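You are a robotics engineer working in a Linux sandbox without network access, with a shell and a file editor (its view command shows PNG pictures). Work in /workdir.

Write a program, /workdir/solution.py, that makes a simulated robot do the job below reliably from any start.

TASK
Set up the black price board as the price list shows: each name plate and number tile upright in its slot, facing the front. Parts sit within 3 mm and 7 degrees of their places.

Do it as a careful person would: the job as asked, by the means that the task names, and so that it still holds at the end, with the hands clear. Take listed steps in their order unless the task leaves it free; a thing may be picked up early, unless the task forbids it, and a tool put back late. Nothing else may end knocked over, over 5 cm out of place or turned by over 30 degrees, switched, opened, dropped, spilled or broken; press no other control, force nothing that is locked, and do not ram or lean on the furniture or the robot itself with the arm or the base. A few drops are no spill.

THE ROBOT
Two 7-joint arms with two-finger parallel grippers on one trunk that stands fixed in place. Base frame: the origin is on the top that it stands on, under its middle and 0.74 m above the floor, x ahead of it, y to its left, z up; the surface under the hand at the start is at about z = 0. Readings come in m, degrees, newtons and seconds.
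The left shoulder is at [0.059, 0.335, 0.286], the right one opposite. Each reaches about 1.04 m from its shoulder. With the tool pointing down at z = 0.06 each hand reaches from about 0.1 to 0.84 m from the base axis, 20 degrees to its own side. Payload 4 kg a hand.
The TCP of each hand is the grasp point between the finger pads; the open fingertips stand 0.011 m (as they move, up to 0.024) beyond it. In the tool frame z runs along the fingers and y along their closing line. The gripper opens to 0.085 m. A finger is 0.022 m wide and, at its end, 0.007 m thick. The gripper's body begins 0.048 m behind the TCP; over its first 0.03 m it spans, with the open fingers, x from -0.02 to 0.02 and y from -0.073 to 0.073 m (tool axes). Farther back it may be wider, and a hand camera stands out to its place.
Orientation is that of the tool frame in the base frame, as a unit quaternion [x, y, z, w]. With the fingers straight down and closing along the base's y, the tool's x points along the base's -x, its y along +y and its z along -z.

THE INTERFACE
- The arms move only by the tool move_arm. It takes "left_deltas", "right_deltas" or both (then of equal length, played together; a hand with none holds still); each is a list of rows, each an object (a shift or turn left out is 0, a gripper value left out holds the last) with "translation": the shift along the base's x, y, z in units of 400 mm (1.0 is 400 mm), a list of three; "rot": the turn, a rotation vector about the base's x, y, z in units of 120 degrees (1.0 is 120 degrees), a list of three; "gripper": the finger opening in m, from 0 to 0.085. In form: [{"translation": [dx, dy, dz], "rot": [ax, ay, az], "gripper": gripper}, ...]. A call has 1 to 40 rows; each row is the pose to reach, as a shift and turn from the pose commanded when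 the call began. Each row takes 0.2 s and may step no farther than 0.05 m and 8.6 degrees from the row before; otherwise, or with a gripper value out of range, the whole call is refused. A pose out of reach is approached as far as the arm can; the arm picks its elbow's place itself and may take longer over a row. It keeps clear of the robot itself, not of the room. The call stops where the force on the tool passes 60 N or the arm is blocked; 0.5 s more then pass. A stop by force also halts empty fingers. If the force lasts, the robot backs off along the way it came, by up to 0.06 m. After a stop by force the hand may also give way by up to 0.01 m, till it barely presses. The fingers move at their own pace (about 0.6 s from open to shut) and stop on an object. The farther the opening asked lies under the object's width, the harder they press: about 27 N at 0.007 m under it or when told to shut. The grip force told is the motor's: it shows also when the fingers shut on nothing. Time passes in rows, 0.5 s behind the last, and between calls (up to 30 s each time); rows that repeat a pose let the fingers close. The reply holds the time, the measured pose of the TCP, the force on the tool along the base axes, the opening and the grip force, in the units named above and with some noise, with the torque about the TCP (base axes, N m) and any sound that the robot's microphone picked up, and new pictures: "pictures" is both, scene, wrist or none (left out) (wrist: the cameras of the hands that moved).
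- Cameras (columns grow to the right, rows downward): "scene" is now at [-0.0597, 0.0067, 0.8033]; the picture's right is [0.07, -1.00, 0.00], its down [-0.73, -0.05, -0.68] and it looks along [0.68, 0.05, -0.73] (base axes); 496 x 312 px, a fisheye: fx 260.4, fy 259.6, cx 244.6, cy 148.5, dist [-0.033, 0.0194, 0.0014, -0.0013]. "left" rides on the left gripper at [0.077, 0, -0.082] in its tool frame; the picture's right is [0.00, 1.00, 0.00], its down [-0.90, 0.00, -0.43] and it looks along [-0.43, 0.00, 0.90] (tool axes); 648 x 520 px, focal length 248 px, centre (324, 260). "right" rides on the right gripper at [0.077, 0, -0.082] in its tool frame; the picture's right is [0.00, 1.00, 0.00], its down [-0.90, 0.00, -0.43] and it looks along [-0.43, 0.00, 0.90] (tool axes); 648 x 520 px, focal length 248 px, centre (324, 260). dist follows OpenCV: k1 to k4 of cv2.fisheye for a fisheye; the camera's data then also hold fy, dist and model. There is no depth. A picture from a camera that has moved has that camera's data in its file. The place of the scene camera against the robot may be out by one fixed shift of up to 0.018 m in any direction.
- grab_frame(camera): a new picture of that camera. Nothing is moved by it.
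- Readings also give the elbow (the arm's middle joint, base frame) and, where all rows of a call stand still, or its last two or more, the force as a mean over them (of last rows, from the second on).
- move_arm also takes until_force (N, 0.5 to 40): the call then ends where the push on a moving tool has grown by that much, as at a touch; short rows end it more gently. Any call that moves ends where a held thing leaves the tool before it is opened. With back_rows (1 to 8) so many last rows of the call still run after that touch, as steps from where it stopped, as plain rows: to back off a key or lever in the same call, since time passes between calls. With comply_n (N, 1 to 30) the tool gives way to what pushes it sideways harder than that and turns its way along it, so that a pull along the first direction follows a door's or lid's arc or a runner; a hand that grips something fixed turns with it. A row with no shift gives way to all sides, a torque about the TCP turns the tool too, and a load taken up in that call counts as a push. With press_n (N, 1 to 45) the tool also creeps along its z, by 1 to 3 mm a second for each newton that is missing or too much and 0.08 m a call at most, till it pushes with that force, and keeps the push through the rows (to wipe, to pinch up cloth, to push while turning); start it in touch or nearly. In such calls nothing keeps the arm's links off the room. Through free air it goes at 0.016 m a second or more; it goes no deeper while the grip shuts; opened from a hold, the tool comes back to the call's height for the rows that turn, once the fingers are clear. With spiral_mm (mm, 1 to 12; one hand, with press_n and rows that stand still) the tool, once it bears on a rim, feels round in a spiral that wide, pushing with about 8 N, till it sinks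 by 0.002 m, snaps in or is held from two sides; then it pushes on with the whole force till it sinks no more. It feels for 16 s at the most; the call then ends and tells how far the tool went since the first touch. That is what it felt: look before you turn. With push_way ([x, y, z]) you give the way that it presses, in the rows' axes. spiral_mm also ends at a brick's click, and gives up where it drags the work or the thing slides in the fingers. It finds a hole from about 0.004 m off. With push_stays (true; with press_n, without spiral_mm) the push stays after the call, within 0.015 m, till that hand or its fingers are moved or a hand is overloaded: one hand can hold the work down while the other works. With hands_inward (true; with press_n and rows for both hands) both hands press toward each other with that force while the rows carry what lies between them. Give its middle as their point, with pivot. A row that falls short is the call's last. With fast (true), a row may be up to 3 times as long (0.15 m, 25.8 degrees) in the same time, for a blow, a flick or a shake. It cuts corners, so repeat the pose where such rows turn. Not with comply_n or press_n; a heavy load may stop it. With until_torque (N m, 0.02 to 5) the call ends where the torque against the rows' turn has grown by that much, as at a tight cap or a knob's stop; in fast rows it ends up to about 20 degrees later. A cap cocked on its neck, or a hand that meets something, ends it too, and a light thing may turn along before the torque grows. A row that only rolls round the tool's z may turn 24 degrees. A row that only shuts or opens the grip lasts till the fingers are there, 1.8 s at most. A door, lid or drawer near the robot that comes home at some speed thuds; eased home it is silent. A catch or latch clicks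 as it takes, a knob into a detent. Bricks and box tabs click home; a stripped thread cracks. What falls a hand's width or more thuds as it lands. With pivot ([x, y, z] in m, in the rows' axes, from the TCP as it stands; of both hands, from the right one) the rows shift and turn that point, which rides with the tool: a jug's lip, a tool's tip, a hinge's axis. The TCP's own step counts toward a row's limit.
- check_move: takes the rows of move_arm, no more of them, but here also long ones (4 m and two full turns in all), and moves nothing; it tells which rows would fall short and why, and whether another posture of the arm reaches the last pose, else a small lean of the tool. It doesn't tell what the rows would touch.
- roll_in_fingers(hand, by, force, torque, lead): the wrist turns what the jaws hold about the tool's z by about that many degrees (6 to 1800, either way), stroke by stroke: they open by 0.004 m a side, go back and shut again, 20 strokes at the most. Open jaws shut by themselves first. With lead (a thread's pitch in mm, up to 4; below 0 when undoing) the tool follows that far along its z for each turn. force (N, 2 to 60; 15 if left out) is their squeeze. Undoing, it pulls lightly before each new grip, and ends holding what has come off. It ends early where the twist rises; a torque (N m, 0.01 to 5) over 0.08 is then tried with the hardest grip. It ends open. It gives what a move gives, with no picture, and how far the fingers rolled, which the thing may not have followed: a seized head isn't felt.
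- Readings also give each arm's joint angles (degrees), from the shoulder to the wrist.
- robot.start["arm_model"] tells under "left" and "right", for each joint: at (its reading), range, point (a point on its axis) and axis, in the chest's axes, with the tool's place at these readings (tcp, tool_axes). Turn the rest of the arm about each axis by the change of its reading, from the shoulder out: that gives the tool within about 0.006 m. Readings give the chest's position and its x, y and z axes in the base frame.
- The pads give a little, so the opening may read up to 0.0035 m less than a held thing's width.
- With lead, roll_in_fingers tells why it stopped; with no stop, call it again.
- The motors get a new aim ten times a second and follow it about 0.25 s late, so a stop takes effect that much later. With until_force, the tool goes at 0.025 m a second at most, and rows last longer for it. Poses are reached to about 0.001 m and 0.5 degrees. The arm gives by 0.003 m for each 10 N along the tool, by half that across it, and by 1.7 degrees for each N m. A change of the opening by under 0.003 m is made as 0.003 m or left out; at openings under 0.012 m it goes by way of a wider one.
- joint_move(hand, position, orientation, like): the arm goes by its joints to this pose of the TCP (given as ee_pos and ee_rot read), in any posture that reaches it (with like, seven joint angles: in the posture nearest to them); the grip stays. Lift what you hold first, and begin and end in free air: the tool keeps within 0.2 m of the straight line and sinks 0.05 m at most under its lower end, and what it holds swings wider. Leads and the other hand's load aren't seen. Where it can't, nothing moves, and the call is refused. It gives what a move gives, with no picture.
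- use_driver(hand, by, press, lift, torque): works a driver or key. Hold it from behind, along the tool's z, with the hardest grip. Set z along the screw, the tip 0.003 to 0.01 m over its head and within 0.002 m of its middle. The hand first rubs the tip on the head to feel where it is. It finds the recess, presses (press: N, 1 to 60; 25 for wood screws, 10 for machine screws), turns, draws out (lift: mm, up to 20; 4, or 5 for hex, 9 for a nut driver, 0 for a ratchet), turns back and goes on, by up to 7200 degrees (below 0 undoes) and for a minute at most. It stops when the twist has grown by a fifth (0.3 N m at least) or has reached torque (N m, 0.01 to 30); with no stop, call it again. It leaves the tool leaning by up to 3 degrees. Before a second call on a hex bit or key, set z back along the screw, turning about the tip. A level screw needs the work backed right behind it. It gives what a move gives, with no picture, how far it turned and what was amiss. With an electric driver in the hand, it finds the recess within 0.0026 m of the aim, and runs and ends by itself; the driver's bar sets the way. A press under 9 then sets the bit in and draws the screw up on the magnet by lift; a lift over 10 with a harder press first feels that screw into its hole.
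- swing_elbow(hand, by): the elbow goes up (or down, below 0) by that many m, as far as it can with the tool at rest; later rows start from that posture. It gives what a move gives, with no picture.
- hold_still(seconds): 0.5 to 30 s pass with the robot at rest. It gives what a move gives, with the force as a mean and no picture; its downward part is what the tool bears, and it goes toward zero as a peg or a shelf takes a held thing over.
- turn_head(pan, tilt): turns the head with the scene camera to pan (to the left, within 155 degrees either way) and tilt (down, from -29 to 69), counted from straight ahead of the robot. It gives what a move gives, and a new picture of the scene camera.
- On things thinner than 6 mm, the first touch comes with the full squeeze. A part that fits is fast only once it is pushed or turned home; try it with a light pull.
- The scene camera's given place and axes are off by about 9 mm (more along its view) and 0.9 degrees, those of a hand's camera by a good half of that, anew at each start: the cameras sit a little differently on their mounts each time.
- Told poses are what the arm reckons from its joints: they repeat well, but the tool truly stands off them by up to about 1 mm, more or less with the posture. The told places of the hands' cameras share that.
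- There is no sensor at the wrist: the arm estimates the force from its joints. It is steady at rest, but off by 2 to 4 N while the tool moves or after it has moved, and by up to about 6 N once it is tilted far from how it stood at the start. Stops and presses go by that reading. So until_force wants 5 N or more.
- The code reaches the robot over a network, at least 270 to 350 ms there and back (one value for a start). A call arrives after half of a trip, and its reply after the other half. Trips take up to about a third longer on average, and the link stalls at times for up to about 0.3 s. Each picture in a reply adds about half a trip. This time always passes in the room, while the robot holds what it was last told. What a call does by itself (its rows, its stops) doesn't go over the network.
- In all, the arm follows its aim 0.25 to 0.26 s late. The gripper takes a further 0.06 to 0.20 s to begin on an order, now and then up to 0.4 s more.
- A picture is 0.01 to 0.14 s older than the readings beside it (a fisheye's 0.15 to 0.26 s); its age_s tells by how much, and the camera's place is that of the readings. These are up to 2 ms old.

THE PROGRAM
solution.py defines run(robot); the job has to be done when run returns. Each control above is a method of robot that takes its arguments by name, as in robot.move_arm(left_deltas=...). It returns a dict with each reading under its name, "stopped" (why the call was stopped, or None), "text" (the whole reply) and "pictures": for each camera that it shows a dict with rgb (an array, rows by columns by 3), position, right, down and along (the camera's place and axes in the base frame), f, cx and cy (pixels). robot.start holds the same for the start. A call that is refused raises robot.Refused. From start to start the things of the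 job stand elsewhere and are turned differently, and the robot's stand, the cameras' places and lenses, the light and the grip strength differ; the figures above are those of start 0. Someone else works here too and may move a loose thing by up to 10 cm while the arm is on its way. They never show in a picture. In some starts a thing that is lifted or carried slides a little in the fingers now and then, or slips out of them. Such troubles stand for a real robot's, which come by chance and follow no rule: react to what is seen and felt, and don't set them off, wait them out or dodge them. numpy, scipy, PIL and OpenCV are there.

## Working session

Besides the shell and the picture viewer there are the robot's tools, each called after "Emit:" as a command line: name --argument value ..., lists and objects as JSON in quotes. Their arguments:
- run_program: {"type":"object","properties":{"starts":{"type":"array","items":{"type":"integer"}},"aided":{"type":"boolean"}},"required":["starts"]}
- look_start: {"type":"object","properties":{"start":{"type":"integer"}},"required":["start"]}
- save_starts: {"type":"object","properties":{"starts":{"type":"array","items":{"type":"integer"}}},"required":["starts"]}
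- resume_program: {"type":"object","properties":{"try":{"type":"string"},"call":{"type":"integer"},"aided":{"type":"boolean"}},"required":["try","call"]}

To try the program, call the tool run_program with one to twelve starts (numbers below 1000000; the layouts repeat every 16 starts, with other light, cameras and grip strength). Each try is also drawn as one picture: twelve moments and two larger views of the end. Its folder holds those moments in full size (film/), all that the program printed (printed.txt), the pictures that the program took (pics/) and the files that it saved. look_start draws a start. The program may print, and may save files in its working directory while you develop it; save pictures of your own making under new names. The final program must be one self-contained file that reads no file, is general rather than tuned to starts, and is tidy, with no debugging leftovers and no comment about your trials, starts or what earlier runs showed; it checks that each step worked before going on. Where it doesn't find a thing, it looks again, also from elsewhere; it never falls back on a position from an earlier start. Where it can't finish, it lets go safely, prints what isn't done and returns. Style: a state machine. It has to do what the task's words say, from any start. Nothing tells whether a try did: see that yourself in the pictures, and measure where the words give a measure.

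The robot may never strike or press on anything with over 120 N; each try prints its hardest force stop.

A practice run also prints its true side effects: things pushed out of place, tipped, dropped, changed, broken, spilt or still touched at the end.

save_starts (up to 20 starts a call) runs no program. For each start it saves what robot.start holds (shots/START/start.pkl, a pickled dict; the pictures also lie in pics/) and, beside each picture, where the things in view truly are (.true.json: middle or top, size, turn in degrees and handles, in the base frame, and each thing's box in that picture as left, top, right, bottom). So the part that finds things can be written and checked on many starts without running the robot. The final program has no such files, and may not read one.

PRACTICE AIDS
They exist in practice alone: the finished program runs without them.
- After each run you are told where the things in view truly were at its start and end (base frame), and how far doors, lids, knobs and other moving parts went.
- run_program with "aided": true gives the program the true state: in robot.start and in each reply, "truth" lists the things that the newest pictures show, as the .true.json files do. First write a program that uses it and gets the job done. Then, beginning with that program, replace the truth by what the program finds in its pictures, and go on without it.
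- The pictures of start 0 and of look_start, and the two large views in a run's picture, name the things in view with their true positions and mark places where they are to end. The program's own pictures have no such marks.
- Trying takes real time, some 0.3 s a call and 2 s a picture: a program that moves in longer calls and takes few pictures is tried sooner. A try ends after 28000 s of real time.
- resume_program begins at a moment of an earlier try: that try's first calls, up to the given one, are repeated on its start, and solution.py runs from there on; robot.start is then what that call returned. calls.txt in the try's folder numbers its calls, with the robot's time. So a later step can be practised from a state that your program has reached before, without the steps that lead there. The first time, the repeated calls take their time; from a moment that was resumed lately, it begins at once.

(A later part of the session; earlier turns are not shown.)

```bash
cd /workdir/dev; ls -la; wc -l p*.py; cat build.sh; cat p1_vision.py
```

```text
total 137884
drwxr-xr-x 3 agent agent      4096 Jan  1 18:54 .
drwxr-xr-x 8 agent agent      4096 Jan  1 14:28 ..
drwxr-xr-x 2 agent agent      4096 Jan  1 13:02 __pycache__
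-rw-r--r-- 1 agent agent      1669 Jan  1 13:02 base.py
-rwxr-xr-x 1 agent agent       279 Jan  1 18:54 build.sh
-rw-r--r-- 1 agent agent       751 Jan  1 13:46 cal0.pkl
-rw-r--r-- 1 agent agent      5021 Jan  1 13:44 geo.py
-rw-r--r-- 1 agent agent      2894 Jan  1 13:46 geo2.py
-rw-r--r-- 1 agent agent      2535 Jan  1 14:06 geo3.py
-rw-r--r-- 1 agent agent 129477884 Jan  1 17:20 hand.pkl
-rw-r--r-- 1 agent agent       957 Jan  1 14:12 lst.py
-rw-r--r-- 1 agent agent   2863644 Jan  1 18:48 m.png
-rw-r--r-- 1 agent agent   4140960 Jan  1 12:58 m0.png
-rw-r--r-- 1 agent agent   4294000 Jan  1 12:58 m1.png
-rw-r--r-- 1 agent agent       661 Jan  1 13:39 mont.py
-rw-r--r-- 1 agent agent     29007 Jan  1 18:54 p1_vision.py
-rw-r--r-- 1 agent agent      5360 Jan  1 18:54 p1b_stray.py
-rw-r--r-- 1 agent agent     10097 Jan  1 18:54 p2_arm.py
-rw-r--r-- 1 agent agent      9225 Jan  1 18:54 p2_old.py
-rw-r--r-- 1 agent agent      3276 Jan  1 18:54 p2b_grips.py
-rw-r--r-- 1 agent agent     31778 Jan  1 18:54 p3_job.py
-rw-r--r-- 1 agent agent     18855 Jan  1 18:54 p3_old.py
-rw-r--r-- 1 agent agent      1773 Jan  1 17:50 p8_data.py
-rw-r--r-- 1 agent agent      4376 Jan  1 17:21 p9_debug.py
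-rw-r--r-- 1 agent agent      5486 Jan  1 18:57 poses.pkl
-rw-r--r-- 1 agent agent      1474 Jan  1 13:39 rect.py
-rw-r--r-- 1 agent agent      1199 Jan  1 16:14 rl.py
-rw-r--r-- 1 agent agent       828 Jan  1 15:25 rp.py
-rw-r--r-- 1 agent agent     79518 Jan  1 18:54 sol.py
-rw-r--r-- 1 agent agent       354 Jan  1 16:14 t1.py
-rw-r--r-- 1 agent agent       903 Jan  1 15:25 t2.py
-rw-r--r-- 1 agent agent      1223 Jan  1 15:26 t3.py
-rw-r--r-- 1 agent agent      1017 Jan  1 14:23 t31.py
-rw-r--r-- 1 agent agent       429 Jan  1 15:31 t4.py
-rw-r--r-- 1 agent agent       393 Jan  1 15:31 t5.py
-rw-r--r-- 1 agent agent      1045 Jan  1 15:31 t6.py
-rw-r--r-- 1 agent agent      1779 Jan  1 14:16 t_cal.py
-rw-r--r-- 1 agent agent       628 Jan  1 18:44 t_d2.py
-rw-r--r-- 1 agent agent      1145 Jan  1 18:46 t_d3.py
-rw-r--r-- 1 agent agent       275 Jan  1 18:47 t_d4.py
-rw-r--r-- 1 agent agent      1681 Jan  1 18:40 t_drop.py
-rw-r--r-- 1 agent agent      1993 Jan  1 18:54 t_f.py
-rw-r--r-- 1 agent agent       185 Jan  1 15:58 t_fk.py
-rw-r--r-- 1 agent agent       754 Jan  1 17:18 t_gl.py
-rw-r--r-- 1 agent agent       676 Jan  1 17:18 t_gl2.py
-rw-r--r-- 1 agent agent       988 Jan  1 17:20 t_hand.py
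-rw-r--r-- 1 agent agent       981 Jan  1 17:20 t_hand2.py
-rw-r--r-- 1 agent agent       964 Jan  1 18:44 t_hb.py
-rw-r--r-- 1 agent agent      1253 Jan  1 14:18 t_hold.py
-rw-r--r-- 1 agent agent       877 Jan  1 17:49 t_look.py
-rw-r--r-- 1 agent agent      2598 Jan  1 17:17 t_plan.py
-rw-r--r-- 1 agent agent      2403 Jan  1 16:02 t_plan2.py
-rw-r--r-- 1 agent agent      1604 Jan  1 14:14 t_search.py
-rw-r--r-- 1 agent agent       988 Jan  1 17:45 t_self.py
-rw-r--r-- 1 agent agent       645 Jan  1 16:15 t_sight.py
-rw-r--r-- 1 agent agent      1020 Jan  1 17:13 t_slide.py
-rw-r--r-- 1 agent agent       697 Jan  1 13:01 tab.py
-rw-r--r-- 1 agent agent      1179 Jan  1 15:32 x1.py
   652 p1_vision.py
    97 p1b_stray.py
   208 p2_arm.py
   184 p2_old.py
    68 p2b_grips.py
   655 p3_job.py
   413 p3_old.py
    31 p8_data.py
    68 p9_debug.py
  2376 total
#!/bin/sh
# build.sh [final]
cd /workdir/dev
cat p1_vision.py p1b_stray.py p2_arm.py p2b_grips.py p3_job.py > sol.py
if [ "$1" = final ]; then cp sol.py ../solution.py; else cat sol.py p9_debug.py > ../solution.py; fi
python3 -m py_compile ../solution.py && wc -l ../solution.py
"""Set up the price board as the price list shows.

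Everything is found with the hand cameras, by fitting box models to the edges
in a picture. A state machine (class Job) reads the list and the racks and then
carries one part after the other from its rack to its slot on the board.

Lengths are in m and angles in degrees; poses are 4 x 4 matrices. In the frame
of a stand or part, x runs to the right as seen from its front, y to its back
and z up.
"""
import itertools
from collections import Counter
from contextlib import suppress
from dataclasses import dataclass
from enum import Enum, auto
from functools import lru_cache

import cv2
import numpy as np
from numpy.linalg import inv, norm
from scipy.ndimage import gaussian_filter, gaussian_filter1d, map_coordinates
from scipy.optimize import least_squares, linear_sum_assignment
from scipy.spatial.transform import Rotation


class Trouble(Exception):
    """A step did not work."""


class NoWay(Trouble):
    """An arm cannot get to a pose."""


# ---------------------------------------------------------------- poses

def frame(shift=(0, 0, 0), turn=(0, 0, 0)):
    """Pose, or stack of poses, from a shift and a rotation vector."""
    axes = Rotation.from_rotvec(np.array(turn, float), degrees=True).as_matrix()
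    pose = np.zeros(np.broadcast_shapes(np.shape(shift), np.shape(turn))[:-1] + (4, 4))
    pose[..., :3, :3], pose[..., :3, 3], pose[..., 3, 3] = axes, shift, 1
    return pose


def offset(six):
    return frame(six[..., :3], six[..., 3:])


def shift_and_turn(pose):
    return np.r_[pose[:3, 3], Rotation.from_matrix(pose[:3, :3]).as_rotvec(degrees=True)]


def apply(pose, points):
    return np.asarray(points) @ np.swapaxes(pose[..., :3, :3], -1, -2) + (
        pose[..., None, :3, 3] if pose.ndim > 2 else pose[:3, 3])


def yaw_of(pose):
    return np.degrees(np.arctan2(pose[1, 0], pose[0, 0]))


def level(pose):
    """The nearest pose that stands upright on the table."""
    return frame((*pose[:2, 3], 0), (0, 0, yaw_of(pose)))


def raised(pose, by):
    return frame((0, 0, by)) @ pose


def gap(pose, other):
    """Distance and angle between two poses."""
    six = shift_and_turn(inv(pose) @ other)
    return np.array([norm(six[:3]), norm(six[3:])])


def unit(vectors):
    return vectors / np.maximum(norm(vectors, axis=-1, keepdims=True), 1e-12)


def wrap(angle):
    return (angle + 180) % 360 - 180


def ramp(value, low, high):
    return np.clip((value - low) / (high - low), 0, 1)


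def grid(*axes):
    return np.array(list(itertools.product(*axes)), float)


# ---------------------------------------------------------------- solids
# A solid is a pose and, in its frame, boxes as (low corner, high corner).

def box(size):
    return np.array([np.outer((-0.5, 0.5), size)])


def slab(height):
    """A solid that fills everything below this height."""
    return np.eye(4), np.array([((-2, -2, -1), (2, 2, height))])


def box_points(low, high, pitch):
    """Points on the faces of a box."""
    points = grid(*(np.linspace(a, b, 2 + int((b - a) / pitch)) for a, b in zip(low, high)))
    return points[np.any((points == low) | (points == high), axis=1)]


def clearance(points, solids):
    """Least distance of points from solids; below 0 inside one."""
    least = np.inf
    for pose, boxes in solids:
        local = apply(inv(pose), points)
        for low, high in boxes:
            beyond = np.maximum(low - local, local - high)
            distance = norm(np.maximum(beyond, 0), axis=-1) + np.minimum(beyond.max(-1), 0)
            least = np.minimum(least, distance.min(-1))
    return least


def first_hit(origins, rays, solids):
    """After how many of their lengths rays meet a solid."""
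    nearest = np.inf
    for pose, boxes in solids:
        starts = np.moveaxis(apply(inv(pose), origins), -1, 0).astype(np.float32)
        paces = np.moveaxis(1 / (rays @ pose[:3, :3] + 1e-9), -1, 0).astype(np.float32)
        for corners in boxes.astype(np.float32):
            cuts = [((low - start) * pace, (high - start) * pace)
                    for low, high, start, pace in zip(*corners, starts, paces)]
            enter, leave = np.max([np.minimum(*cut) for cut in cuts], 0), np.min([np.maximum(*cut) for cut in cuts], 0)
            nearest = np.where((0 < enter) & (enter < leave), np.minimum(nearest, enter), nearest)
    return nearest


# ---------------------------------------------------------------- pictures

DOWN = frame(turn=(0, 180, 0))
MOUNT = frame((0.077, 0, -0.082), (0, -25.5, 0)) @ frame(turn=(0, 0, 90))
FINGERS = np.array([(268, 258), (380, 258), (404, 300), (455, 312), (648, 470),
                    (648, 520), (0, 520), (0, 470), (193, 312), (244, 300)])


class View:
    """A hand camera's picture, with the poses of the camera and the tool."""

    def __init__(self, picture, tool, mount):
        self.rgb = picture["rgb"].astype(np.float32)
        self.f = picture["f"]
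        self.centre = np.array([picture["cx"], picture["cy"]]) - 0.5
        self.tool, self.camera = tool, tool @ mount
        self.free = np.zeros(self.rgb.shape[:2], np.uint8)
        self.free[4:-4, 4:-4] = 1
        cv2.fillPoly(self.free, [FINGERS], 0)
        self.depth = np.full(self.free.shape, np.inf, np.float32)
        self.directions = self.edge_directions()
        self.signs = None  # where the picture shows a part that is being sought

    def project(self, pose, points):
        local = apply(inv(self.camera) @ pose, points)
        return self.centre + self.f * local[..., :2] / np.maximum(local[..., 2:], 1e-3)

    def mask(self, pose, size):
        """Leave out of all fits what a box of this size covers."""
        corners = self.project(pose, grid(*np.outer(size, (-0.5, 0.5))))
        cv2.fillConvexPoly(self.free, cv2.convexHull(corners.round().astype(np.int32)), 0)

    def depth_of(self, solids):
        """For each pixel, how far along the camera's axis it meets one of these solids."""
        rows, columns = np.indices(self.free.shape, np.float32)
        rays = np.dstack([columns - self.centre[0], rows - self.centre[1], np.full_like(rows, self.f)]) / self.f
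        return first_hit(self.camera[:3, 3], rays @ self.camera[:3, :3].T, solids)

    def shows(self, pose, points):
        """Which points are in the picture, and hidden by nothing that is known."""
        pixels, depth = self.project(pose, points), apply(inv(self.camera) @ pose, points)[..., 2]
        return (self.nearest(self.free, pixels) > 0) & (depth < self.nearest(self.depth, pixels) + 0.003)

    def nearest(self, image, pixels):
        """Values of an image at these pixels; those of its rim outside it."""
        rows, columns = self.free.shape
        at = (pixels + 0.5).astype(int)
        return image[at[..., 1].clip(0, rows - 1), at[..., 0].clip(0, columns - 1)]

    def colours(self, pixels):
        return np.stack([map_coordinates(self.rgb[..., c], [pixels[..., 1], pixels[..., 0]],
                                         order=1, mode="nearest") for c in range(3)], -1)

    def edge_directions(self):
        """Normals of colour steps and of bright lines, as vectors of twice their angle."""
        smooth = cv2.GaussianBlur(self.rgb, (0, 0), 0.8)
        dx, dy = (cv2.Sobel(smooth, -1, *order, scale=1 / 8) for order in ((1, 0), (0, 1)))
        steps = np.dstack([(dx * dx - dy * dy).mean(2), (2 * dx * dy).mean(2)])
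        steps /= (dx * dx + dy * dy).mean(2)[..., None] + 16
        xx, xy, yy = (cv2.Sobel(smooth.mean(2), -1, *order, scale=1 / 4)
                      for order in ((2, 0), (1, 1), (0, 2)))
        lines = np.dstack([yy - xx, -2 * xy]) * (xx + yy < 0)[..., None]
        lines /= norm(lines, axis=2, keepdims=True) + 8
        return [cv2.GaussianBlur(image, (0, 0), 1.0) for image in (steps, 1.5 * lines)]

    def table_colour(self):
        pixels = self.project(np.eye(4), grid(np.arange(0.05, 0.6, 0.01), np.arange(-0.6, 0.6, 0.01), [0]))
        colours = self.nearest(self.rgb, pixels[self.nearest(self.free, pixels) > 0])
        plain = colours[np.ptp(colours, axis=1) < 0.2 * colours.max(1)]
        return np.median(plain, axis=0) if len(plain) else np.full(3, 128.0)

    def materials(self):
        """For each material a map, from 0 to 1, of where the picture shows it."""
        rgb = cv2.GaussianBlur(self.rgb, (0, 0), 0.8) / self.table_colour()
        red, green, blue = np.moveaxis(rgb, 2, 0)
        light = rgb.max(2)
        chroma = np.ptp(rgb, axis=2) / (light + 0.15)
        coloured = ramp(chroma, 0.14, 0.24)
        warm = ramp((green - blue) / (np.abs(red - blue) + 0.02), 0.15, 0.3) * (red > green)
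        vivid = np.maximum(ramp(chroma, 0.52, 0.62), ramp(chroma, 0.25, 0.35) * (1 - warm))
        white = ramp(light, 1.1, 1.25) * (1 - coloured)
        wood = coloured * warm
        return {"black": ramp(-light, -0.72, -0.6) * (1 - ramp(chroma, 0.25, 0.35)),
                "white": white, "vivid": vivid, "paper": ramp(light, 0.7, 0.9) * (1 - coloured),
                "tile rack": np.maximum(wood, 0.5 * white), "plate rack": np.maximum(wood, 0.7 * vivid)}


# ---------------------------------------------------------------- model fitting

STEP, LINE, LINE_END = range(3)


class Model:
    """A rigid thing: boxes that hide what is behind them, marks to fit, and
    patches of known material for finding it from afar."""

    def __init__(self):
        self.boxes, self.marks, self.blind_sides, self.patches, self.rim = [], [], [], [], []

    def add_box(self, middle, size):
        self.boxes.append((np.subtract(middle, np.divide(size, 2)), np.add(middle, np.divide(size, 2))))

    def add_mark(self, place, direction, kind=STEP, blind_side=(0, 0, 0)):
        """A point on an edge or line; it does not show to a camera on its blind side."""
        self.marks.append((*place, *direction, kind))
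        self.blind_sides.append(blind_side)

    def add_edge(self, start, end, pitch=0.008, **traits):
        span = np.subtract(end, start)
        count = max(3, round(norm(span) / pitch))
        for share in (np.arange(count) + 1) / (count + 1):
            self.add_mark(start + share * span, unit(span), **traits)

    def add_outline(self, corners, pitch=0.008):
        for start, end in zip(corners, np.roll(corners, 1, axis=0)):
            self.add_edge(start, end, pitch=pitch)

    def visible_marks(self, view, pose, masked):
        marks = np.array(self.marks)
        rays = apply(inv(pose), view.camera[:3, 3]) - marks[:, :3]
        rays[rays == 0] = 1e-9
        shown = (rays * self.blind_sides).sum(1) <= 0
        for low, high in self.boxes:
            cuts = (np.array([low + 1e-4, high - 1e-4])[:, None] - marks[:, :3]) / rays
            shown &= cuts.max(0).min(1) < np.maximum(cuts.min(0).max(1), 0)
        if masked:
            shown &= view.shows(pose, marks[:, :3])
        return marks[shown]


def rectangle(middle, size):
    """Corners of a level rectangle."""
    return middle + np.array([(-1, -1, 0), (1, -1, 0), (1, 1, 0), (-1, 1, 0)]) * (size[0] / 2, size[1] / 2, 0)


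def mark_normals(view, pose, marks):
    """Where the marks fall in the picture, and the directions across them."""
    pixels = view.project(pose, marks[:, :3])
< truncated lines 350-409 >
... the crosswise ones, whichever is less."""
        cross = crosswise(self.marks)
        return min(self.matched[some].sum() / (some.sum() + 3) for some in (cross, ~cross))


def fit(views, model, prior, spread, start=None, masked=True, reaches=(4, 2.5, 1.5)):
    """Fit a model's marks to pictures. Spread: how far the pose may be from the prior, by axis."""
    spread = np.array(spread, float)
    six = np.zeros(6) if start is None else shift_and_turn(inv(prior) @ start) / spread
    probes = np.vstack([np.zeros(6), 1e-3 * np.eye(6)])
    for reach in reaches:
        pose = prior @ offset(six * spread)
        marks = [model.visible_marks(view, pose, masked) for view in views]
        traces = [trace(view, pose, some, reach) for view, some in zip(views, marks)]
        found = np.hstack([hits for _, _, hits in traces])
        for tolerance in (reach / 2, reach / 3, reach / 4, reach / 4):
            poses = prior @ offset((six + probes) * spread)
            misses = np.hstack([((view.project(poses, some[:, :3]) - places) * normals).sum(2)
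                                for view, some, (places, normals, _) in zip(views, marks, traces)])
            slopes = (misses[1:] - misses[0]) / 1e-3
            weighted = slopes * found / (1 + (misses[0] / tolerance) ** 2) / 0.4 ** 2
            six -= np.linalg.solve(weighted @ slopes.T + np.eye(6), weighted @ misses[0] + six)
    return Fit(prior @ offset(six * spread), np.vstack(marks), found & (np.abs(misses[0]) < 0.8))


def best_fit(fits):
    return max(fits, key=lambda found: found.matched.sum() * found.quality, default=None)


def track(view, model, pose, calibrated, span=6):
    """Fit a thing that stands on the table near this pose."""
    pixel = norm(view.camera[:3, 3] - pose[:3, 3] - (0, 0, 0.06)) / view.f
    shifts = 2 * pixel * np.arange(-span, span + 1)
    turns = np.degrees(2 * pixel / 0.12) * np.arange(-4, 5)
    heights = [0] if calibrated else [-0.008, 0, 0.008]
    starts = pose, sweep(view, model, pose, grid(shifts, shifts, heights, [0], [0], turns))
    height, tilt = (0.0015, 0.2) if calibrated else (0.008, 0.8)
    return best_fit(fit([view], model, level(start), (0.02, 0.02, height, tilt, tilt, 5), start) for start in starts)


def search(view, model, calibrated):
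    """The best fit of a thing that may stand anywhere on the table."""
    maps = view.materials()
    maps = {name: np.where(view.free, image, 0.3) for name, image in maps.items()}
    material, points = model.patches[0]
    spots = grid(np.arange(0.05, 0.7, 0.01), np.arange(-0.7, 0.7, 0.01), [0])
    pixels = view.project(np.eye(4), spots + (0, 0, points[:, 2].mean()))
    spots = spots[view.nearest(cv2.blur(maps[material], (21, 21)) * view.free, pixels) > 0.35]
    guesses = []
    for yaw in range(0, 360, 6):
        poses = frame(spots, (0, 0, yaw))
        score = sum(view.nearest(maps[name], view.project(poses, points)).mean(1)
                    for name, points in model.patches)
        if model.rim:
            rim = [view.nearest(maps[material], view.project(poses, points)) for points in model.rim]
            score -= np.min(rim, axis=0).mean(1)
        guesses += [(score[k], yaw, spots[k]) for k in np.argsort(-score)[:40]]
    tried = []
    for _, yaw, spot in sorted(guesses, key=lambda guess: -guess[0]):
        if len(tried) < 8 and all(abs(wrap(yaw - y)) > 10 or norm(spot - s) > 0.025 for y, s in tried):
            tried.append((yaw, spot))
    return best_fit(track(view, model, frame(spot, (0, 0, yaw)), calibrated) for yaw, spot in tried)


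def camera_mount(sightings):
    """A camera's pose in the tool frame, from (view, board's pose) pairs."""
    corners = grid((-0.12, 0.12), (-0.06, 0.06), (0.02, 0.09))
    seen = [apply(inv(view.camera) @ pose, corners) for view, pose in sightings]
    guess = level(sightings[-1][1])

    def misfit(values):
        board = apply(guess @ offset(values[6:]), corners)
        misses = [apply(view.tool @ MOUNT @ offset(values[:6]), local) - board
                  for (view, _), local in zip(sightings, seen)]
        spread = (0.006, 0.006, 0.006, 0.7, 0.7, 0.7, 1, 1, 0.0005, 0.1, 0.1, 10)
        return np.r_[np.ravel(misses) / 0.001, values / spread]

    return MOUNT @ offset(least_squares(misfit, np.zeros(12), x_scale="jac").x[:6])


# ---------------------------------------------------------------- the things of the job

TILE, PLATE, THICK, TALL = 0.04, 0.12, 0.008, 0.06
FLOOR, DEPTH, PLAY = 0.01, 0.014, 0.0008


@dataclass(eq=False)
class Slot:
    stand: "Stand"
    row: int
    x: float
    width: float
    filled: bool

    @property
    def seat(self):
        """Pose of the middle of a seated part, in the stand's frame."""
        y, top = self.stand.step(self.row)
        return frame((self.x, y, top - DEPTH + TALL / 2))

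    @property
    def pose(self):
        return self.stand.pose @ self.seat

    @property
    def column(self):
        return [slot for slot in self.stand.slots if slot.row == self.row].index(self)

    @property
    def name(self):
        return f"{f'digit {self.column}' if self.column else 'name plate'} of step {self.row + 1} from below"


class Stand:
    """A flight of steps with slots in them: the board or a rack."""

    def __init__(self, name, material, width, rows, run, rise, slots, filled):
        self.name, self.material, self.width = name, material, width
        self.rows, self.run, self.rise = rows, run, rise
        self.slots = [Slot(self, row, x, size, filled) for row in range(rows) for x, size in slots]
        self.pose = None

    def step(self, row):
        return (row - (self.rows - 1) / 2) * self.run, FLOOR + DEPTH + row * self.rise

    def model(self):
        model, tops, rim = Model(), [], []
        for row in range(self.rows):
            y, top = self.step(row)
            model.add_box((0, y, top / 2), (self.width, self.run, top))
            corners = rectangle((0, y, top), (self.width, self.run))
            model.add_edge(*corners[:2], 0.014)
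            if row == self.rows - 1:
                model.add_edge(*corners[2:], 0.014)
            for end, outward in ((corners[[0, 3]], -1), (corners[[1, 2]], 1)):
                model.add_edge(*end, blind_side=(outward * (self.material == "black"), 0, 0))
                model.add_edge(*end * (1, 1, 0))
            tops += list(grid(np.linspace(-0.44, 0.44, 8) * self.width, (y - 0.017, y + 0.017), [top]))
            rim += list(grid((-self.width / 2 - 0.015, self.width / 2 + 0.015), (y - 0.015, y + 0.015), [top]))
        for row, side in ((0, -1), (self.rows - 1, 1)):
            y, top = self.step(row)
            rim += list(grid(np.linspace(-0.4, 0.4, 6) * self.width, [y + side * (self.run / 2 + 0.015)], [top]))
        model.patches.append((self.material, np.array(tops)))
        model.rim = [np.array(rim), np.array(rim) * (1, 1, 0)]
        for slot in self.slots:
            if slot.filled:
                model.add_box(slot.seat[:3, 3], (slot.width, THICK, TALL))
        self.add_details(model)
        return model

    def solid(self):
        return self.pose, np.array(self.model().boxes)

    def add_details(self, model):
        raise NotImplementedError


class Rack(Stand):
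    def add_details(self, model):
        tops = []
        for slot in self.slots:
            if slot.filled:
                top = slot.seat[:3, 3] + (0, 0, TALL / 2)
                model.add_outline(rectangle(top, (slot.width, THICK)))
                tops += [top + (share * slot.width, 0, 0) for share in (-0.3, 0, 0.3)]
            else:
                model.add_outline(rectangle((slot.x, *self.step(slot.row)), (slot.width + 2 * PLAY, THICK + 2 * PLAY)))
        if tops:
            model.patches.append(("white" if self.slots[0].width == TILE else "vivid", np.array(tops)))


class Board(Stand):
    TABS = ((-0.022, 0.026, 0.04), (0.048, 0.01, 0.012), (0.164, 0.026, 0.03))

    def __init__(self):
        super().__init__("price board", "black", 0.356, 3, 0.058, 0.03,
                         [(-0.098, PLATE), (0.018, TILE), (0.078, TILE), (0.124, TILE)], False)

    def add_details(self, model):
        for row in range(self.rows):
            y, top = self.step(row)
            for x, width, height in self.TABS:
                model.add_box((x, y, top + height / 2), (width + 0.002, 0.008, height))
        for slot, side in itertools.product(self.slots, (-1, 1)):
            y, top = self.step(slot.row)
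            ends = grid(slot.x + np.array([-1, 1]) * (slot.width / 2 + PLAY), [y + side * 0.00605], [top])
            model.add_edge(*ends, kind=LINE)
            for end, outward in 2 * list(zip(ends, (-1, 1))):
                model.add_mark(end, (outward, 0, 0), LINE_END)


class PriceList:
    """The leaning card: for each step, from the lowest up, a coloured label and three digits."""
    name = "price list"
    CARD = frame((0, -0.0965, 0), (60, 0, 0))
    ROWS, DIGITS = (0.1125, 0.173, 0.2335), (0.08, 0.117, 0.142)
    LABEL_X, LABEL = -0.045, (0.152, 0.048)

    def __init__(self):
        self.pose = None

    def solid(self, margin=0.003):
        """The card and its prop."""
        return self.pose @ self.CARD, np.array([((-0.21, 0, -0.17), (0.21, 0.31, 0))]) + [[-margin], [margin]]

    def label_points(self, row):
        """Points on a label, around its lettering."""
        return apply(self.CARD, grid(self.LABEL_X + np.linspace(-0.065, 0.065, 8),
                                     self.ROWS[row] + np.array([-0.018, 0.018]), [0]))

    def model(self):
        model = Model()
        model.add_outline(apply(self.CARD, rectangle((0, 0.155, 0), (0.42, 0.304))), 0.02)
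        for y in self.ROWS:
            model.add_outline(apply(self.CARD, rectangle((self.LABEL_X, y, 0), self.LABEL)))
        paper = np.r_[grid((-0.13, 0.038), self.ROWS, [0]), grid(np.linspace(-0.19, 0.19, 8), (0.02, 0.065), [0])]
        model.patches = [("vivid", np.vstack([self.label_points(row) for row in range(3)])),
                         ("paper", apply(self.CARD, paper))]
        return model


def part_size(width):
    return np.array([width, THICK, TALL])


@lru_cache
def part_model(width):
    """A tile or plate, a little smaller than its measures, as its rounded corners show."""
    width, tall = width - 0.0005, TALL - 0.0005
    model = Model()
    model.add_box((0, 0, 0), (width, THICK, tall))
    top, bottom = (rectangle((0, 0, z), (width, THICK)) for z in (tall / 2, -tall / 2))
    model.add_outline(top, 0.005)
    model.add_outline(bottom, 0.005)
    for start, end in zip(top, bottom):
        model.add_edge(start, end, pitch=0.006)
    return model


def held_part(view, guess, width):
    """Fit a part in the fingers of the camera's own hand, which sees it edge on; it may have slid down."""
    model, sideways, none = part_model(width), np.linspace(-0.003, 0.003, 25), [0]
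    start = sweep(view, model, guess, grid(none, sideways, none, none, none, none), False)
    slides = grid(sideways[::2], none, np.arange(-0.02, 0.0041, 0.0005), none, range(-2, 3), none)
    return best_fit(fit([view], model, guess, (0.0007, 0.002, 0.006, 0.5, 0.3, 0.5), pose, False, (2.5, 2, 2))
                    for pose in (guess, sweep(view, model, start, slides, False)))


def shown_part(view, tool, grip, width):
    """Fit a part in the other hand; it may have shifted and turned between the finger pads."""
    model, guess, axes = part_model(width), tool @ inv(grip), grip[:3, :3]
    shifts = np.arange(-0.016, 0.0161, 0.001)
    slides = grid(shifts, [0], shifts, [0], range(-18, 19, 2), [0])
    start = sweep(view, model, guess, (slides.reshape(-1, 2, 3) @ axes.T).reshape(-1, 6))
    closing = np.abs(axes[:, 1])
    spread = np.r_[0.005 - 0.004 * closing, 1 + 4 * closing]
    return best_fit(fit([view], model, pose, spread, reaches=(5, 3, 2, 1.5)) for pose in (guess, start))


def stands_in(view, slot):
    """Whether a picture shows a part seated in this slot."""
    view.depth = view.depth_of([slot.stand.solid()])
    found = fit([view], part_model(slot.width), slot.pose, (0.0007, 0.001, 0.002, 1, 0.5, 0.5))
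    return found.share > 0.5 and np.all(gap(found.pose, slot.pose) < (0.003, 5))


# ---------------------------------------------------------------- reading

def glyph(view, pose, size):
    """The dark sign on a patch of this size about a pose's origin (x right, y up), scaled to a norm."""
    def patch(x, y):
        points = np.stack(np.broadcast_arrays(x[None, :], y[:, None], 0.0), -1)
        return view.colours(view.project(pose, points.reshape(-1, 3))).mean(1).reshape(len(y), len(x))

    x, y = np.linspace(-0.5, 0.5, 36) * size[0], np.linspace(0.5, -0.5, 48) * size[1]
    grey = patch(x, y)
    dark, light = np.percentile(grey, (3, 85))
    ink = ((light - grey) / max(light - dark, 1)).clip(0, 1)
    count, pieces, stats, middles = cv2.connectedComponentsWithStats((ink > 0.45).astype(np.uint8))
    if count < 2 or light - dark < 0.25 * light:
        return np.zeros(24 * 18)
    central = stats[1:, 4] / (1 + (norm(middles[1:] - (18, 24), axis=1) / 8) ** 2)
    ink *= cv2.dilate((pieces == 1 + central.argmax()).astype(np.uint8), np.ones((5, 5), np.uint8))
    moments = cv2.moments(ink)
    scale = np.sqrt(moments["mu02"] / moments["m00"]) / 5.5
    aspect = (x[1] - x[0]) / (y[0] - y[1])
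    warp = np.array([[scale / aspect, 0, moments["m10"] / moments["m00"] - 8.5 * scale / aspect],
                     [0, scale, moments["m01"] / moments["m00"] - 11.5 * scale]])
    sign = cv2.warpAffine(ink, warp, (18, 24), flags=cv2.INTER_LINEAR | cv2.WARP_INVERSE_MAP)
    sign = cv2.GaussianBlur(sign, (0, 0), 0.7) - cv2.GaussianBlur(sign, (0, 0), 3)
    return unit((sign - sign.mean()).ravel())


def hue(view, pose, points):
    """The colour at these points as a unit vector, whatever its brightness and paleness."""
    colour = np.median(view.colours(view.project(pose, points)), axis=0) / view.table_colour()
    return unit(colour - colour.mean())


def part_look(view, pose, width):
    """What tells a part at this pose from the others: a plate's colour or a tile's digit."""
    if width == PLATE:
        return hue(view, pose, grid(np.linspace(-0.05, 0.05, 15), [0], [TALL / 2]))
    return glyph(view, pose @ frame((0, -THICK / 2, 0.007), (90, 0, 0)), (0.032, 0.04))


def listed_look(view, pose, slot):
    """The same for what the price list at this pose shows for a slot of the board."""
    if slot.width == PLATE:
        return hue(view, pose, PriceList().label_points(slot.row))
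    place = frame((PriceList.DIGITS[slot.column - 1], PriceList.ROWS[slot.row] + 0.001, 0))
    return glyph(view, pose @ PriceList.CARD @ place, (0.028, 0.042))


def new_things():
    return (Board(),
            Rack("number rack", "tile rack", 0.22, 3, 0.058, 0.03,
                 [(x, TILE) for x in (-0.081, -0.027, 0.027, 0.081)], True),
            Rack("plate rack", "plate rack", 0.15, 4, 0.052, 0.026, [(0, PLATE)], True),
            PriceList())
```

```bash
cd /workdir/dev; cat p1b_stray.py p2_arm.py
```

```text
# ---------------------------------------------------------------- a part that has fallen

def part_signs(view, known, colour):
    """A map, from 0 to 1, of where a picture shows a plate of this hue, or else a tile; known solids left out."""
    rgb = cv2.GaussianBlur(view.rgb, (0, 0), 0.8) / view.table_colour()
    if colour is None:
        light = rgb.max(2)
        around = cv2.morphologyEx(light, cv2.MORPH_OPEN, np.ones((65, 65)))
        pale = ramp(-np.ptp(rgb, axis=2) / (light + 0.15), -0.24, -0.14)
        signs = pale * ramp(light, 1.03, 1.18) * ramp(light / (around + 0.01), 1.15, 1.3)
    else:
        signs = view.materials()["vivid"] * ramp(unit(rgb - rgb.mean(2, keepdims=True)) @ colour, 0.92, 0.96)
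    explained = cv2.dilate(np.uint8(view.depth_of(known) < view.depth + 0.003), np.ones((5, 5)))
    signs = cv2.morphologyEx(signs * view.free * (1 - explained), cv2.MORPH_OPEN, np.ones((3, 3)))
    signs = cv2.morphologyEx(signs, cv2.MORPH_CLOSE, np.ones((13, 13)))
    return cv2.GaussianBlur(np.where(explained, 0.4, signs), (0, 0), 1.2)


def likely_spots(views, middle, reach):
    """Places within reach of a point at which two or more pictures show signs of the part, the best first."""
    axes = (*(np.arange(at - reach, at + reach, 0.005) for at in middle[:2]), np.arange(0.006, 0.17, 0.005))
    points = np.stack(np.meshgrid(*axes, indexing="ij"), -1)
    votes = sum(view.shows(np.eye(4), points) * (2 * view.nearest(view.signs, view.project(np.eye(4), points)) - 1)
                for view in views)
    mass, spots = gaussian_filter(ramp(votes, 1, 2.5), (2, 2, 1.5)), []
    mass *= ramp(-norm(points[..., :2] - middle[:2], axis=-1), -reach, 0)
    while mass.max() > 0.002 and len(spots) < 3:
        spots.append(points[np.unravel_index(mass.argmax(), mass.shape)])
        mass[norm(points[..., :2] - spots[-1][:2], axis=-1) < 0.06] = 0
    return spots


@lru_cache
def part_faces(width):
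    """Points on the faces of a part, and for each its outward normal times the area that it stands for."""
    size, counts, points, normals = part_size(width), (7 if width == PLATE else 4, 2, 5), [], []
    for axis, sign in itertools.product(np.eye(3), (-1, 1)):
        face = size * grid(*([sign / 2] if flat else (np.arange(count) + 0.5) / count - 0.5
                             for flat, count in zip(axis, counts)))
        points += list(face)
        normals += len(face) * [sign * axis * size.prod() / (size @ axis) / len(face)]
    return np.array(points), np.array(normals)


def coverage(views, poses, width):
    """The pixels with signs that a part covers at these poses, less those without; a tile's sides may be dull."""
    points, normals = part_faces(width)
    places, outward = apply(poses, points), normals @ np.swapaxes(poses[:, :3, :3], 1, 2)
    lit = 1 if width == PLATE else ramp(unit(outward)[..., 2], 0.1, 0.7)
    total = -1e5 * np.maximum(-places[..., 2].min(1), 0)
    for view in views:
        rays = view.camera[:3, 3] - places
        area = np.maximum((rays * outward).sum(2), 0) / norm(rays, axis=2) ** 3 * view.f ** 2
        seen = view.nearest(view.signs, view.project(poses, points))
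        total += (area * view.shows(poses, points) * ((0.3 + lit) * seen - 0.05 - 0.5 * lit)).sum(1)
    return total


def refit_part(views, width, pose):
    return fit(views, part_model(width), pose, (0.005, 0.005, 0.005, 8, 8, 8), reaches=(6, 4, 3, 2, 1.5))


def find_part(views, width, spot):
    """The best fit of a part that stands, lies or leans near this spot; any face may be its front."""
    random, fits = np.random.default_rng(0), []
    for rest, sway in (((0, 0, 0), 0), ((0, 90, 0), 0), ((90, 0, 0), 0),
                       ((30, 0, 0), 1), ((70, 0, 0), 1), ((69, 69, 69), 1)):
        poses = frame(spot, grid([0], [0], range(0, 360, 12))) @ frame(turn=rest)
        for shrink in 0.78 ** np.arange(13):
            poses = poses[random.integers(len(poses), size=500)]
            places, turns = poses[:, :3, 3], random.normal(0, min(10, 30 * shrink), (500, 3)) * (sway, sway, 1)
            poses = frame(random.normal(places, 0.018 * shrink), turns) @ frame(-places) @ poses
            poses = poses[np.argsort(-coverage(views, poses, width))[:25]]
        fits.append(refit_part(views, width, poses[0]))
    return max(fits, key=lambda found: found.matched.sum() * found.share)


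def printed_way(view, pose, width):
    """A part's pose, turned so that the face in view is its upright front; None if that face is plain.

    The print stands above the middle, so it leaves a wider border at the foot."""
    if apply(inv(pose), view.camera[:3, 3])[1] > 0:
        pose = pose @ frame(turn=(0, 0, 180))
    points = grid(np.linspace(-0.36, 0.36, 30) * width, [-THICK / 2], np.linspace(-0.021, 0.021, 29))
    shown = view.shows(pose, points)
    if shown.mean() < 0.3:
        return None
    shade = np.log(view.colours(view.project(pose, points)).min(1) + 10)
    ground = np.percentile(shade[shown], 30 if width == PLATE else 70)
    ink = (shown & (np.abs(shade - ground) > 0.6)).reshape(30, 29)
    if ink.sum() < 0.06 * shown.sum():
        return None
    rows = np.minimum(ink.sum(0), 4) - 2 * shown.reshape(30, 29).mean(0)
    upright = rows[-8:].sum() - rows[:8].sum()
    return None if abs(upright) < 4 else pose @ frame(turn=(0, 180 * (upright < 0), 0))


# ---------------------------------------------------------------- arms

OPEN = 0.024
PASS, CARRY = 0.19, 0.23  # heights of the TCP at which an empty and a loaded hand clear the stands


def at_least(pose, height):
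    return raised(pose, max(0, height - pose[2, 3]))


def backed(tool, distance):
    return tool @ frame((0, 0, -distance))


def course(start, goal, pace):
    """Tool poses, a row apart, on the straight way from start to goal."""
    count = 1 + int(np.max(gap(start, goal) / (pace, 6)))
    return start @ offset(np.linspace(0, shift_and_turn(inv(start) @ goal), count + 1)[1:])


def fingertip(opening):
    """How far the fingertips stand beyond the TCP."""
    return np.sqrt(0.057 ** 2 - (opening / 2 - 0.0055) ** 2) - 0.033


@lru_cache
def hand_boxes(opening):
    """Fingers, body, wrist and camera as (low corner, high corner) in the tool frame."""
    tip, half = fingertip(opening), opening / 2
    body = min(half + 0.05, 0.073)
    boxes = [((-0.02, -body, -0.078), (0.02, body, -0.045)), ((-0.045, -0.055, -0.3), (0.045, 0.055, -0.078)),
             ((0.04, -0.025, -0.13), (0.1, 0.025, -0.075))]
    for wide, thick, start, end in ((0.011, 0.007, 0, 0.02), (0.013, 0.017, 0.02, 0.033), (0.018, 0.032, 0.033, 0.07)):
        boxes += [((-wide, y, tip - end), (wide, y + thick, tip - start)) for y in (half, -half - thick)]
    return np.array(boxes)


@lru_cache
def hand_points(opening, pitch):
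    return np.vstack([box_points(low, high, pitch) for low, high in hand_boxes(opening)])


class Arm:
    UPPER_ARM, FOREARM, HAND = 0.4208, 0.3143, 0.3095
    MAST = (-0.07, 0)

    def __init__(self, robot, side, reading):
        self.robot, self.side, self.reading = robot, side, reading
        self.sign = 1 if side == "left" else -1
        self.shoulder = np.add(robot.start["chest position"], robot.start["arm_model"][side]["point"][1])
        self.mount, self.calibrated = MOUNT, False
        self.view = View(robot.start["pictures"][side], self.pose, self.mount)
        self.scatter = np.zeros(3)  # how far the tool is thought to stand off its commanded place
        self.opening = OPEN  # what the fingers were last opened to
        self.span, self.load = 0, np.zeros((0, 3))  # the width of what they hold, and points on it in the tool frame

    @property
    def pose(self):
        turn = Rotation.from_quat(self.reading[f"{self.side}_ee_rot"]).as_rotvec(degrees=True)
        return frame(self.reading[f"{self.side}_ee_pos"], turn)

    @property
    def width(self):
        return self.reading[f"{self.side}_width"]

    @property
    def holds(self):
        return self.span > 0 and abs(self.width - self.span) < 0.0045

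    @property
    def outline(self):
        return np.vstack([hand_points(round(self.width, 2), 0.06), self.load])

    def posture(self, tool):
        """The joint angles for this pose of the tool, with the elbow up."""
        x, y, z = wrist = apply(tool, (0, 0, -self.HAND)) - self.shoulder
        upper, lower = self.UPPER_ARM, self.FOREARM
        elbow = np.arccos(np.clip((wrist @ wrist - upper ** 2 - lower ** 2) / (2 * upper * lower), -1, 1))
        lean = np.arctan2(np.hypot(x, y), z) - np.arctan2(lower * np.sin(elbow), upper + lower * np.cos(elbow))
        bearing = np.arctan2(y, x)
        hand = Rotation.from_euler("ZY", (bearing, lean + elbow)).as_matrix().T @ tool[:3, :3]
        twist, bend = np.arctan2(hand[1, 2], hand[0, 2]), np.arccos(np.clip(hand[2, 2], -1, 1))
        roll = np.arctan2(-hand[2, 1], hand[2, 0])
        return np.degrees((-self.sign * bearing, lean, 0, elbow, self.sign * twist, bend, self.sign * roll))

    def tool_poses(self, postures):
        """The reverse of posture, for a stack of them."""
        bearing, lean, _, elbow, twist, bend, roll = np.array(postures).T[..., None]
        about_y, about_z = np.array([0, 1, 0]), np.array([0, 0, self.sign])
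        return (frame(self.shoulder, -bearing * about_z) @ frame(turn=lean * about_y)
                @ frame((0, 0, self.UPPER_ARM), elbow * about_y) @ frame((0, 0, self.FOREARM), twist * about_z)
                @ frame(turn=bend * about_y) @ frame((0, 0, self.HAND), (roll + 180) * about_z))

    def strain(self, tool):
        """0 for an easy pose, about 1 for one at a limit of the arm or next to the robot's body."""
        bearing, _, _, elbow, twist, bend, roll = np.abs(self.posture(tool))
        hand = apply(tool, [(0, 0, 0), MOUNT[:3, 3], (0, 0, -self.HAND / 2), (0, 0, -self.HAND)])
        mast, *bases = (norm(hand[:, :2] - post, axis=1).min()
                        for post in (self.MAST, self.shoulder[:2], self.shoulder[:2] * (1, -1)))
        excess = ((elbow - 127) / 17, (57 - elbow) / 40, (bearing - 100) / 50, (twist - 90) / 80,
                  (bend - 85) / 30, (20 - bend) / 20, (roll - 115) / 55,
                  (0.18 - mast) / 0.05, (0.14 - min(bases)) / 0.04)
        return np.sum(np.maximum(excess, 0) ** 2)

    def rows(self, poses):
        now = self.pose
        return [{"translation": ((pose[:3, 3] - now[:3, 3] + self.scatter) / 0.4).tolist(),
                 "rot": (shift_and_turn(pose @ inv(now))[3:] / 120).tolist()} for pose in poses]

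    def reaches(self, tool):
        """Whether the arm gets to a pose in some posture that keeps clear of the robot."""
        text = self.robot.check_move(**{f"{self.side}_deltas": self.rows([tool])})["text"]
        return "fall short" not in text or "another posture" in text

    def routes(self, goal, solids):
        """Ways to a pose by the joints, straight or by one more pose: the best first, and only clear ones."""
        start, end = self.posture(self.pose), self.posture(goal)
        start[6] = self.reading[f"{self.side}_joint angles"][6]
        middle, chord = self.tool_poses([(start + end) / 2])[0], (self.pose + goal)[:3, 3] / 2
        vias = [raised(frame(inward * (chord - middle[:3, 3])) @ middle, up)
                for inward in (0, 0.5, 1) for up in (0, 0.05, 0.1, 0.17)]
        ends = apply(np.array([self.pose, goal]), self.outline)
        margins = [min(0.015, *clearance(ends, [solid])) - 0.008 for solid in solids]
        choices = []
        for route in [[goal]] + [[via, goal] for via in vias]:
            postures = [start, *map(self.posture, route)]
            path = self.tool_poses(np.linspace(postures[:-1], postures[1:], 12 // len(route), axis=1).reshape(-1, 7))
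            swept = apply(path, self.outline)
            if all(clearance(swept, [solid]).min() > margin for solid, margin in zip(solids, margins)):
                detour = norm(path[len(path) // 2 - 1:len(path) // 2 + 1, :3, 3].mean(0) - chord)
                choices.append((max(map(self.strain, path)) + 2 * detour + 0.15 * len(route), route))
        return [route for _, route in sorted(choices, key=lambda choice: choice[0])]

    def note(self, reading):
        """Keep the reading that a move has given, and see that the load is still there."""
        self.reading.update(reading)
        self.scatter = np.zeros(3)
        if self.span and not self.holds:
            raise Trouble("the part has slipped out of the fingers")

    def move(self, rows, **options):
        self.note(self.robot.move_arm(**{f"{self.side}_deltas": rows}, **options))

    def swing(self, goal, solids):
        """Go to a pose by the joints, which keeps the elbow up."""
        for route in self.routes(goal, solids)[:5]:
            try:
                for pose in route:
                    self.note(self.robot.joint_move(
                        hand=self.side, position=pose[:3, 3].tolist(), like=self.posture(pose).tolist(),
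                        orientation=Rotation.from_matrix(pose[:3, :3]).as_quat().tolist()))
                    if self.reading["stopped"]:
                        raise Trouble(f"the {self.side} hand was stopped on its way")
            except self.robot.Refused:
                continue
            self.expect(goal)
            return
        raise NoWay(f"the {self.side} hand finds no way to where it should go")

    def go_to(self, goal, pace=0.02, **options):
        """A short straight move. Tells whether it went without a stop."""
        self.move(self.rows(course(self.pose, goal, max(pace, gap(self.pose, goal)[0] / 38))), **options)
        miss = self.pose[:3, 3] - goal[:3, 3]
        self.scatter = 0.6 * miss * (norm(miss) < 0.002 and not self.reading["stopped"])
        return not self.reading["stopped"]

    def expect(self, goal, within=(0.005, 2)):
        if np.any(gap(self.pose, goal) > within):
            raise Trouble(f"the {self.side} hand did not get where it should")

    def feel_to(self, goal, pace=0.005, force=8):
        """A straight move that ends at a touch. Tells whether it went without one."""
        return self.go_to(goal, pace, until_force=force)

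    def feel_round(self):
        """Press down lightly and circle till what the hand holds sinks."""
        self.move(3 * [{}], press_n=9, spiral_mm=3, push_way=[0, 0, -1])

    def rise(self, height):
        if self.pose[2, 3] < height - 0.005:
            goal = at_least(self.pose, height)
            self.go_to(goal)
            self.expect(goal, (0.012, 4))

    def open(self, opening=OPEN):
        self.opening, self.span, self.load = opening, 0, np.zeros((0, 3))
        if abs(self.width - opening) > 0.002:
            self.move([{"gripper": opening}, {}, {}])
        if self.width < opening - 0.005:
            raise Trouble(f"the {self.side} hand does not open")

    def shut_on(self, span, load):
        self.move([{"gripper": 0}] + 4 * [{}])
        self.span, self.load = span, load
        if not self.holds:
            raise Trouble("the fingers have not got the part")

    def withdraw(self, distance):
        """Let go and draw the fingers back."""
        self.open(self.opening)
        self.feel_to(backed(self.pose, distance), force=12)

    def look(self):
        self.reading.update(self.robot.grab_frame(camera=self.side))
        self.view = View(self.reading["pictures"][self.side], self.pose, self.mount)
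        return self.view
```

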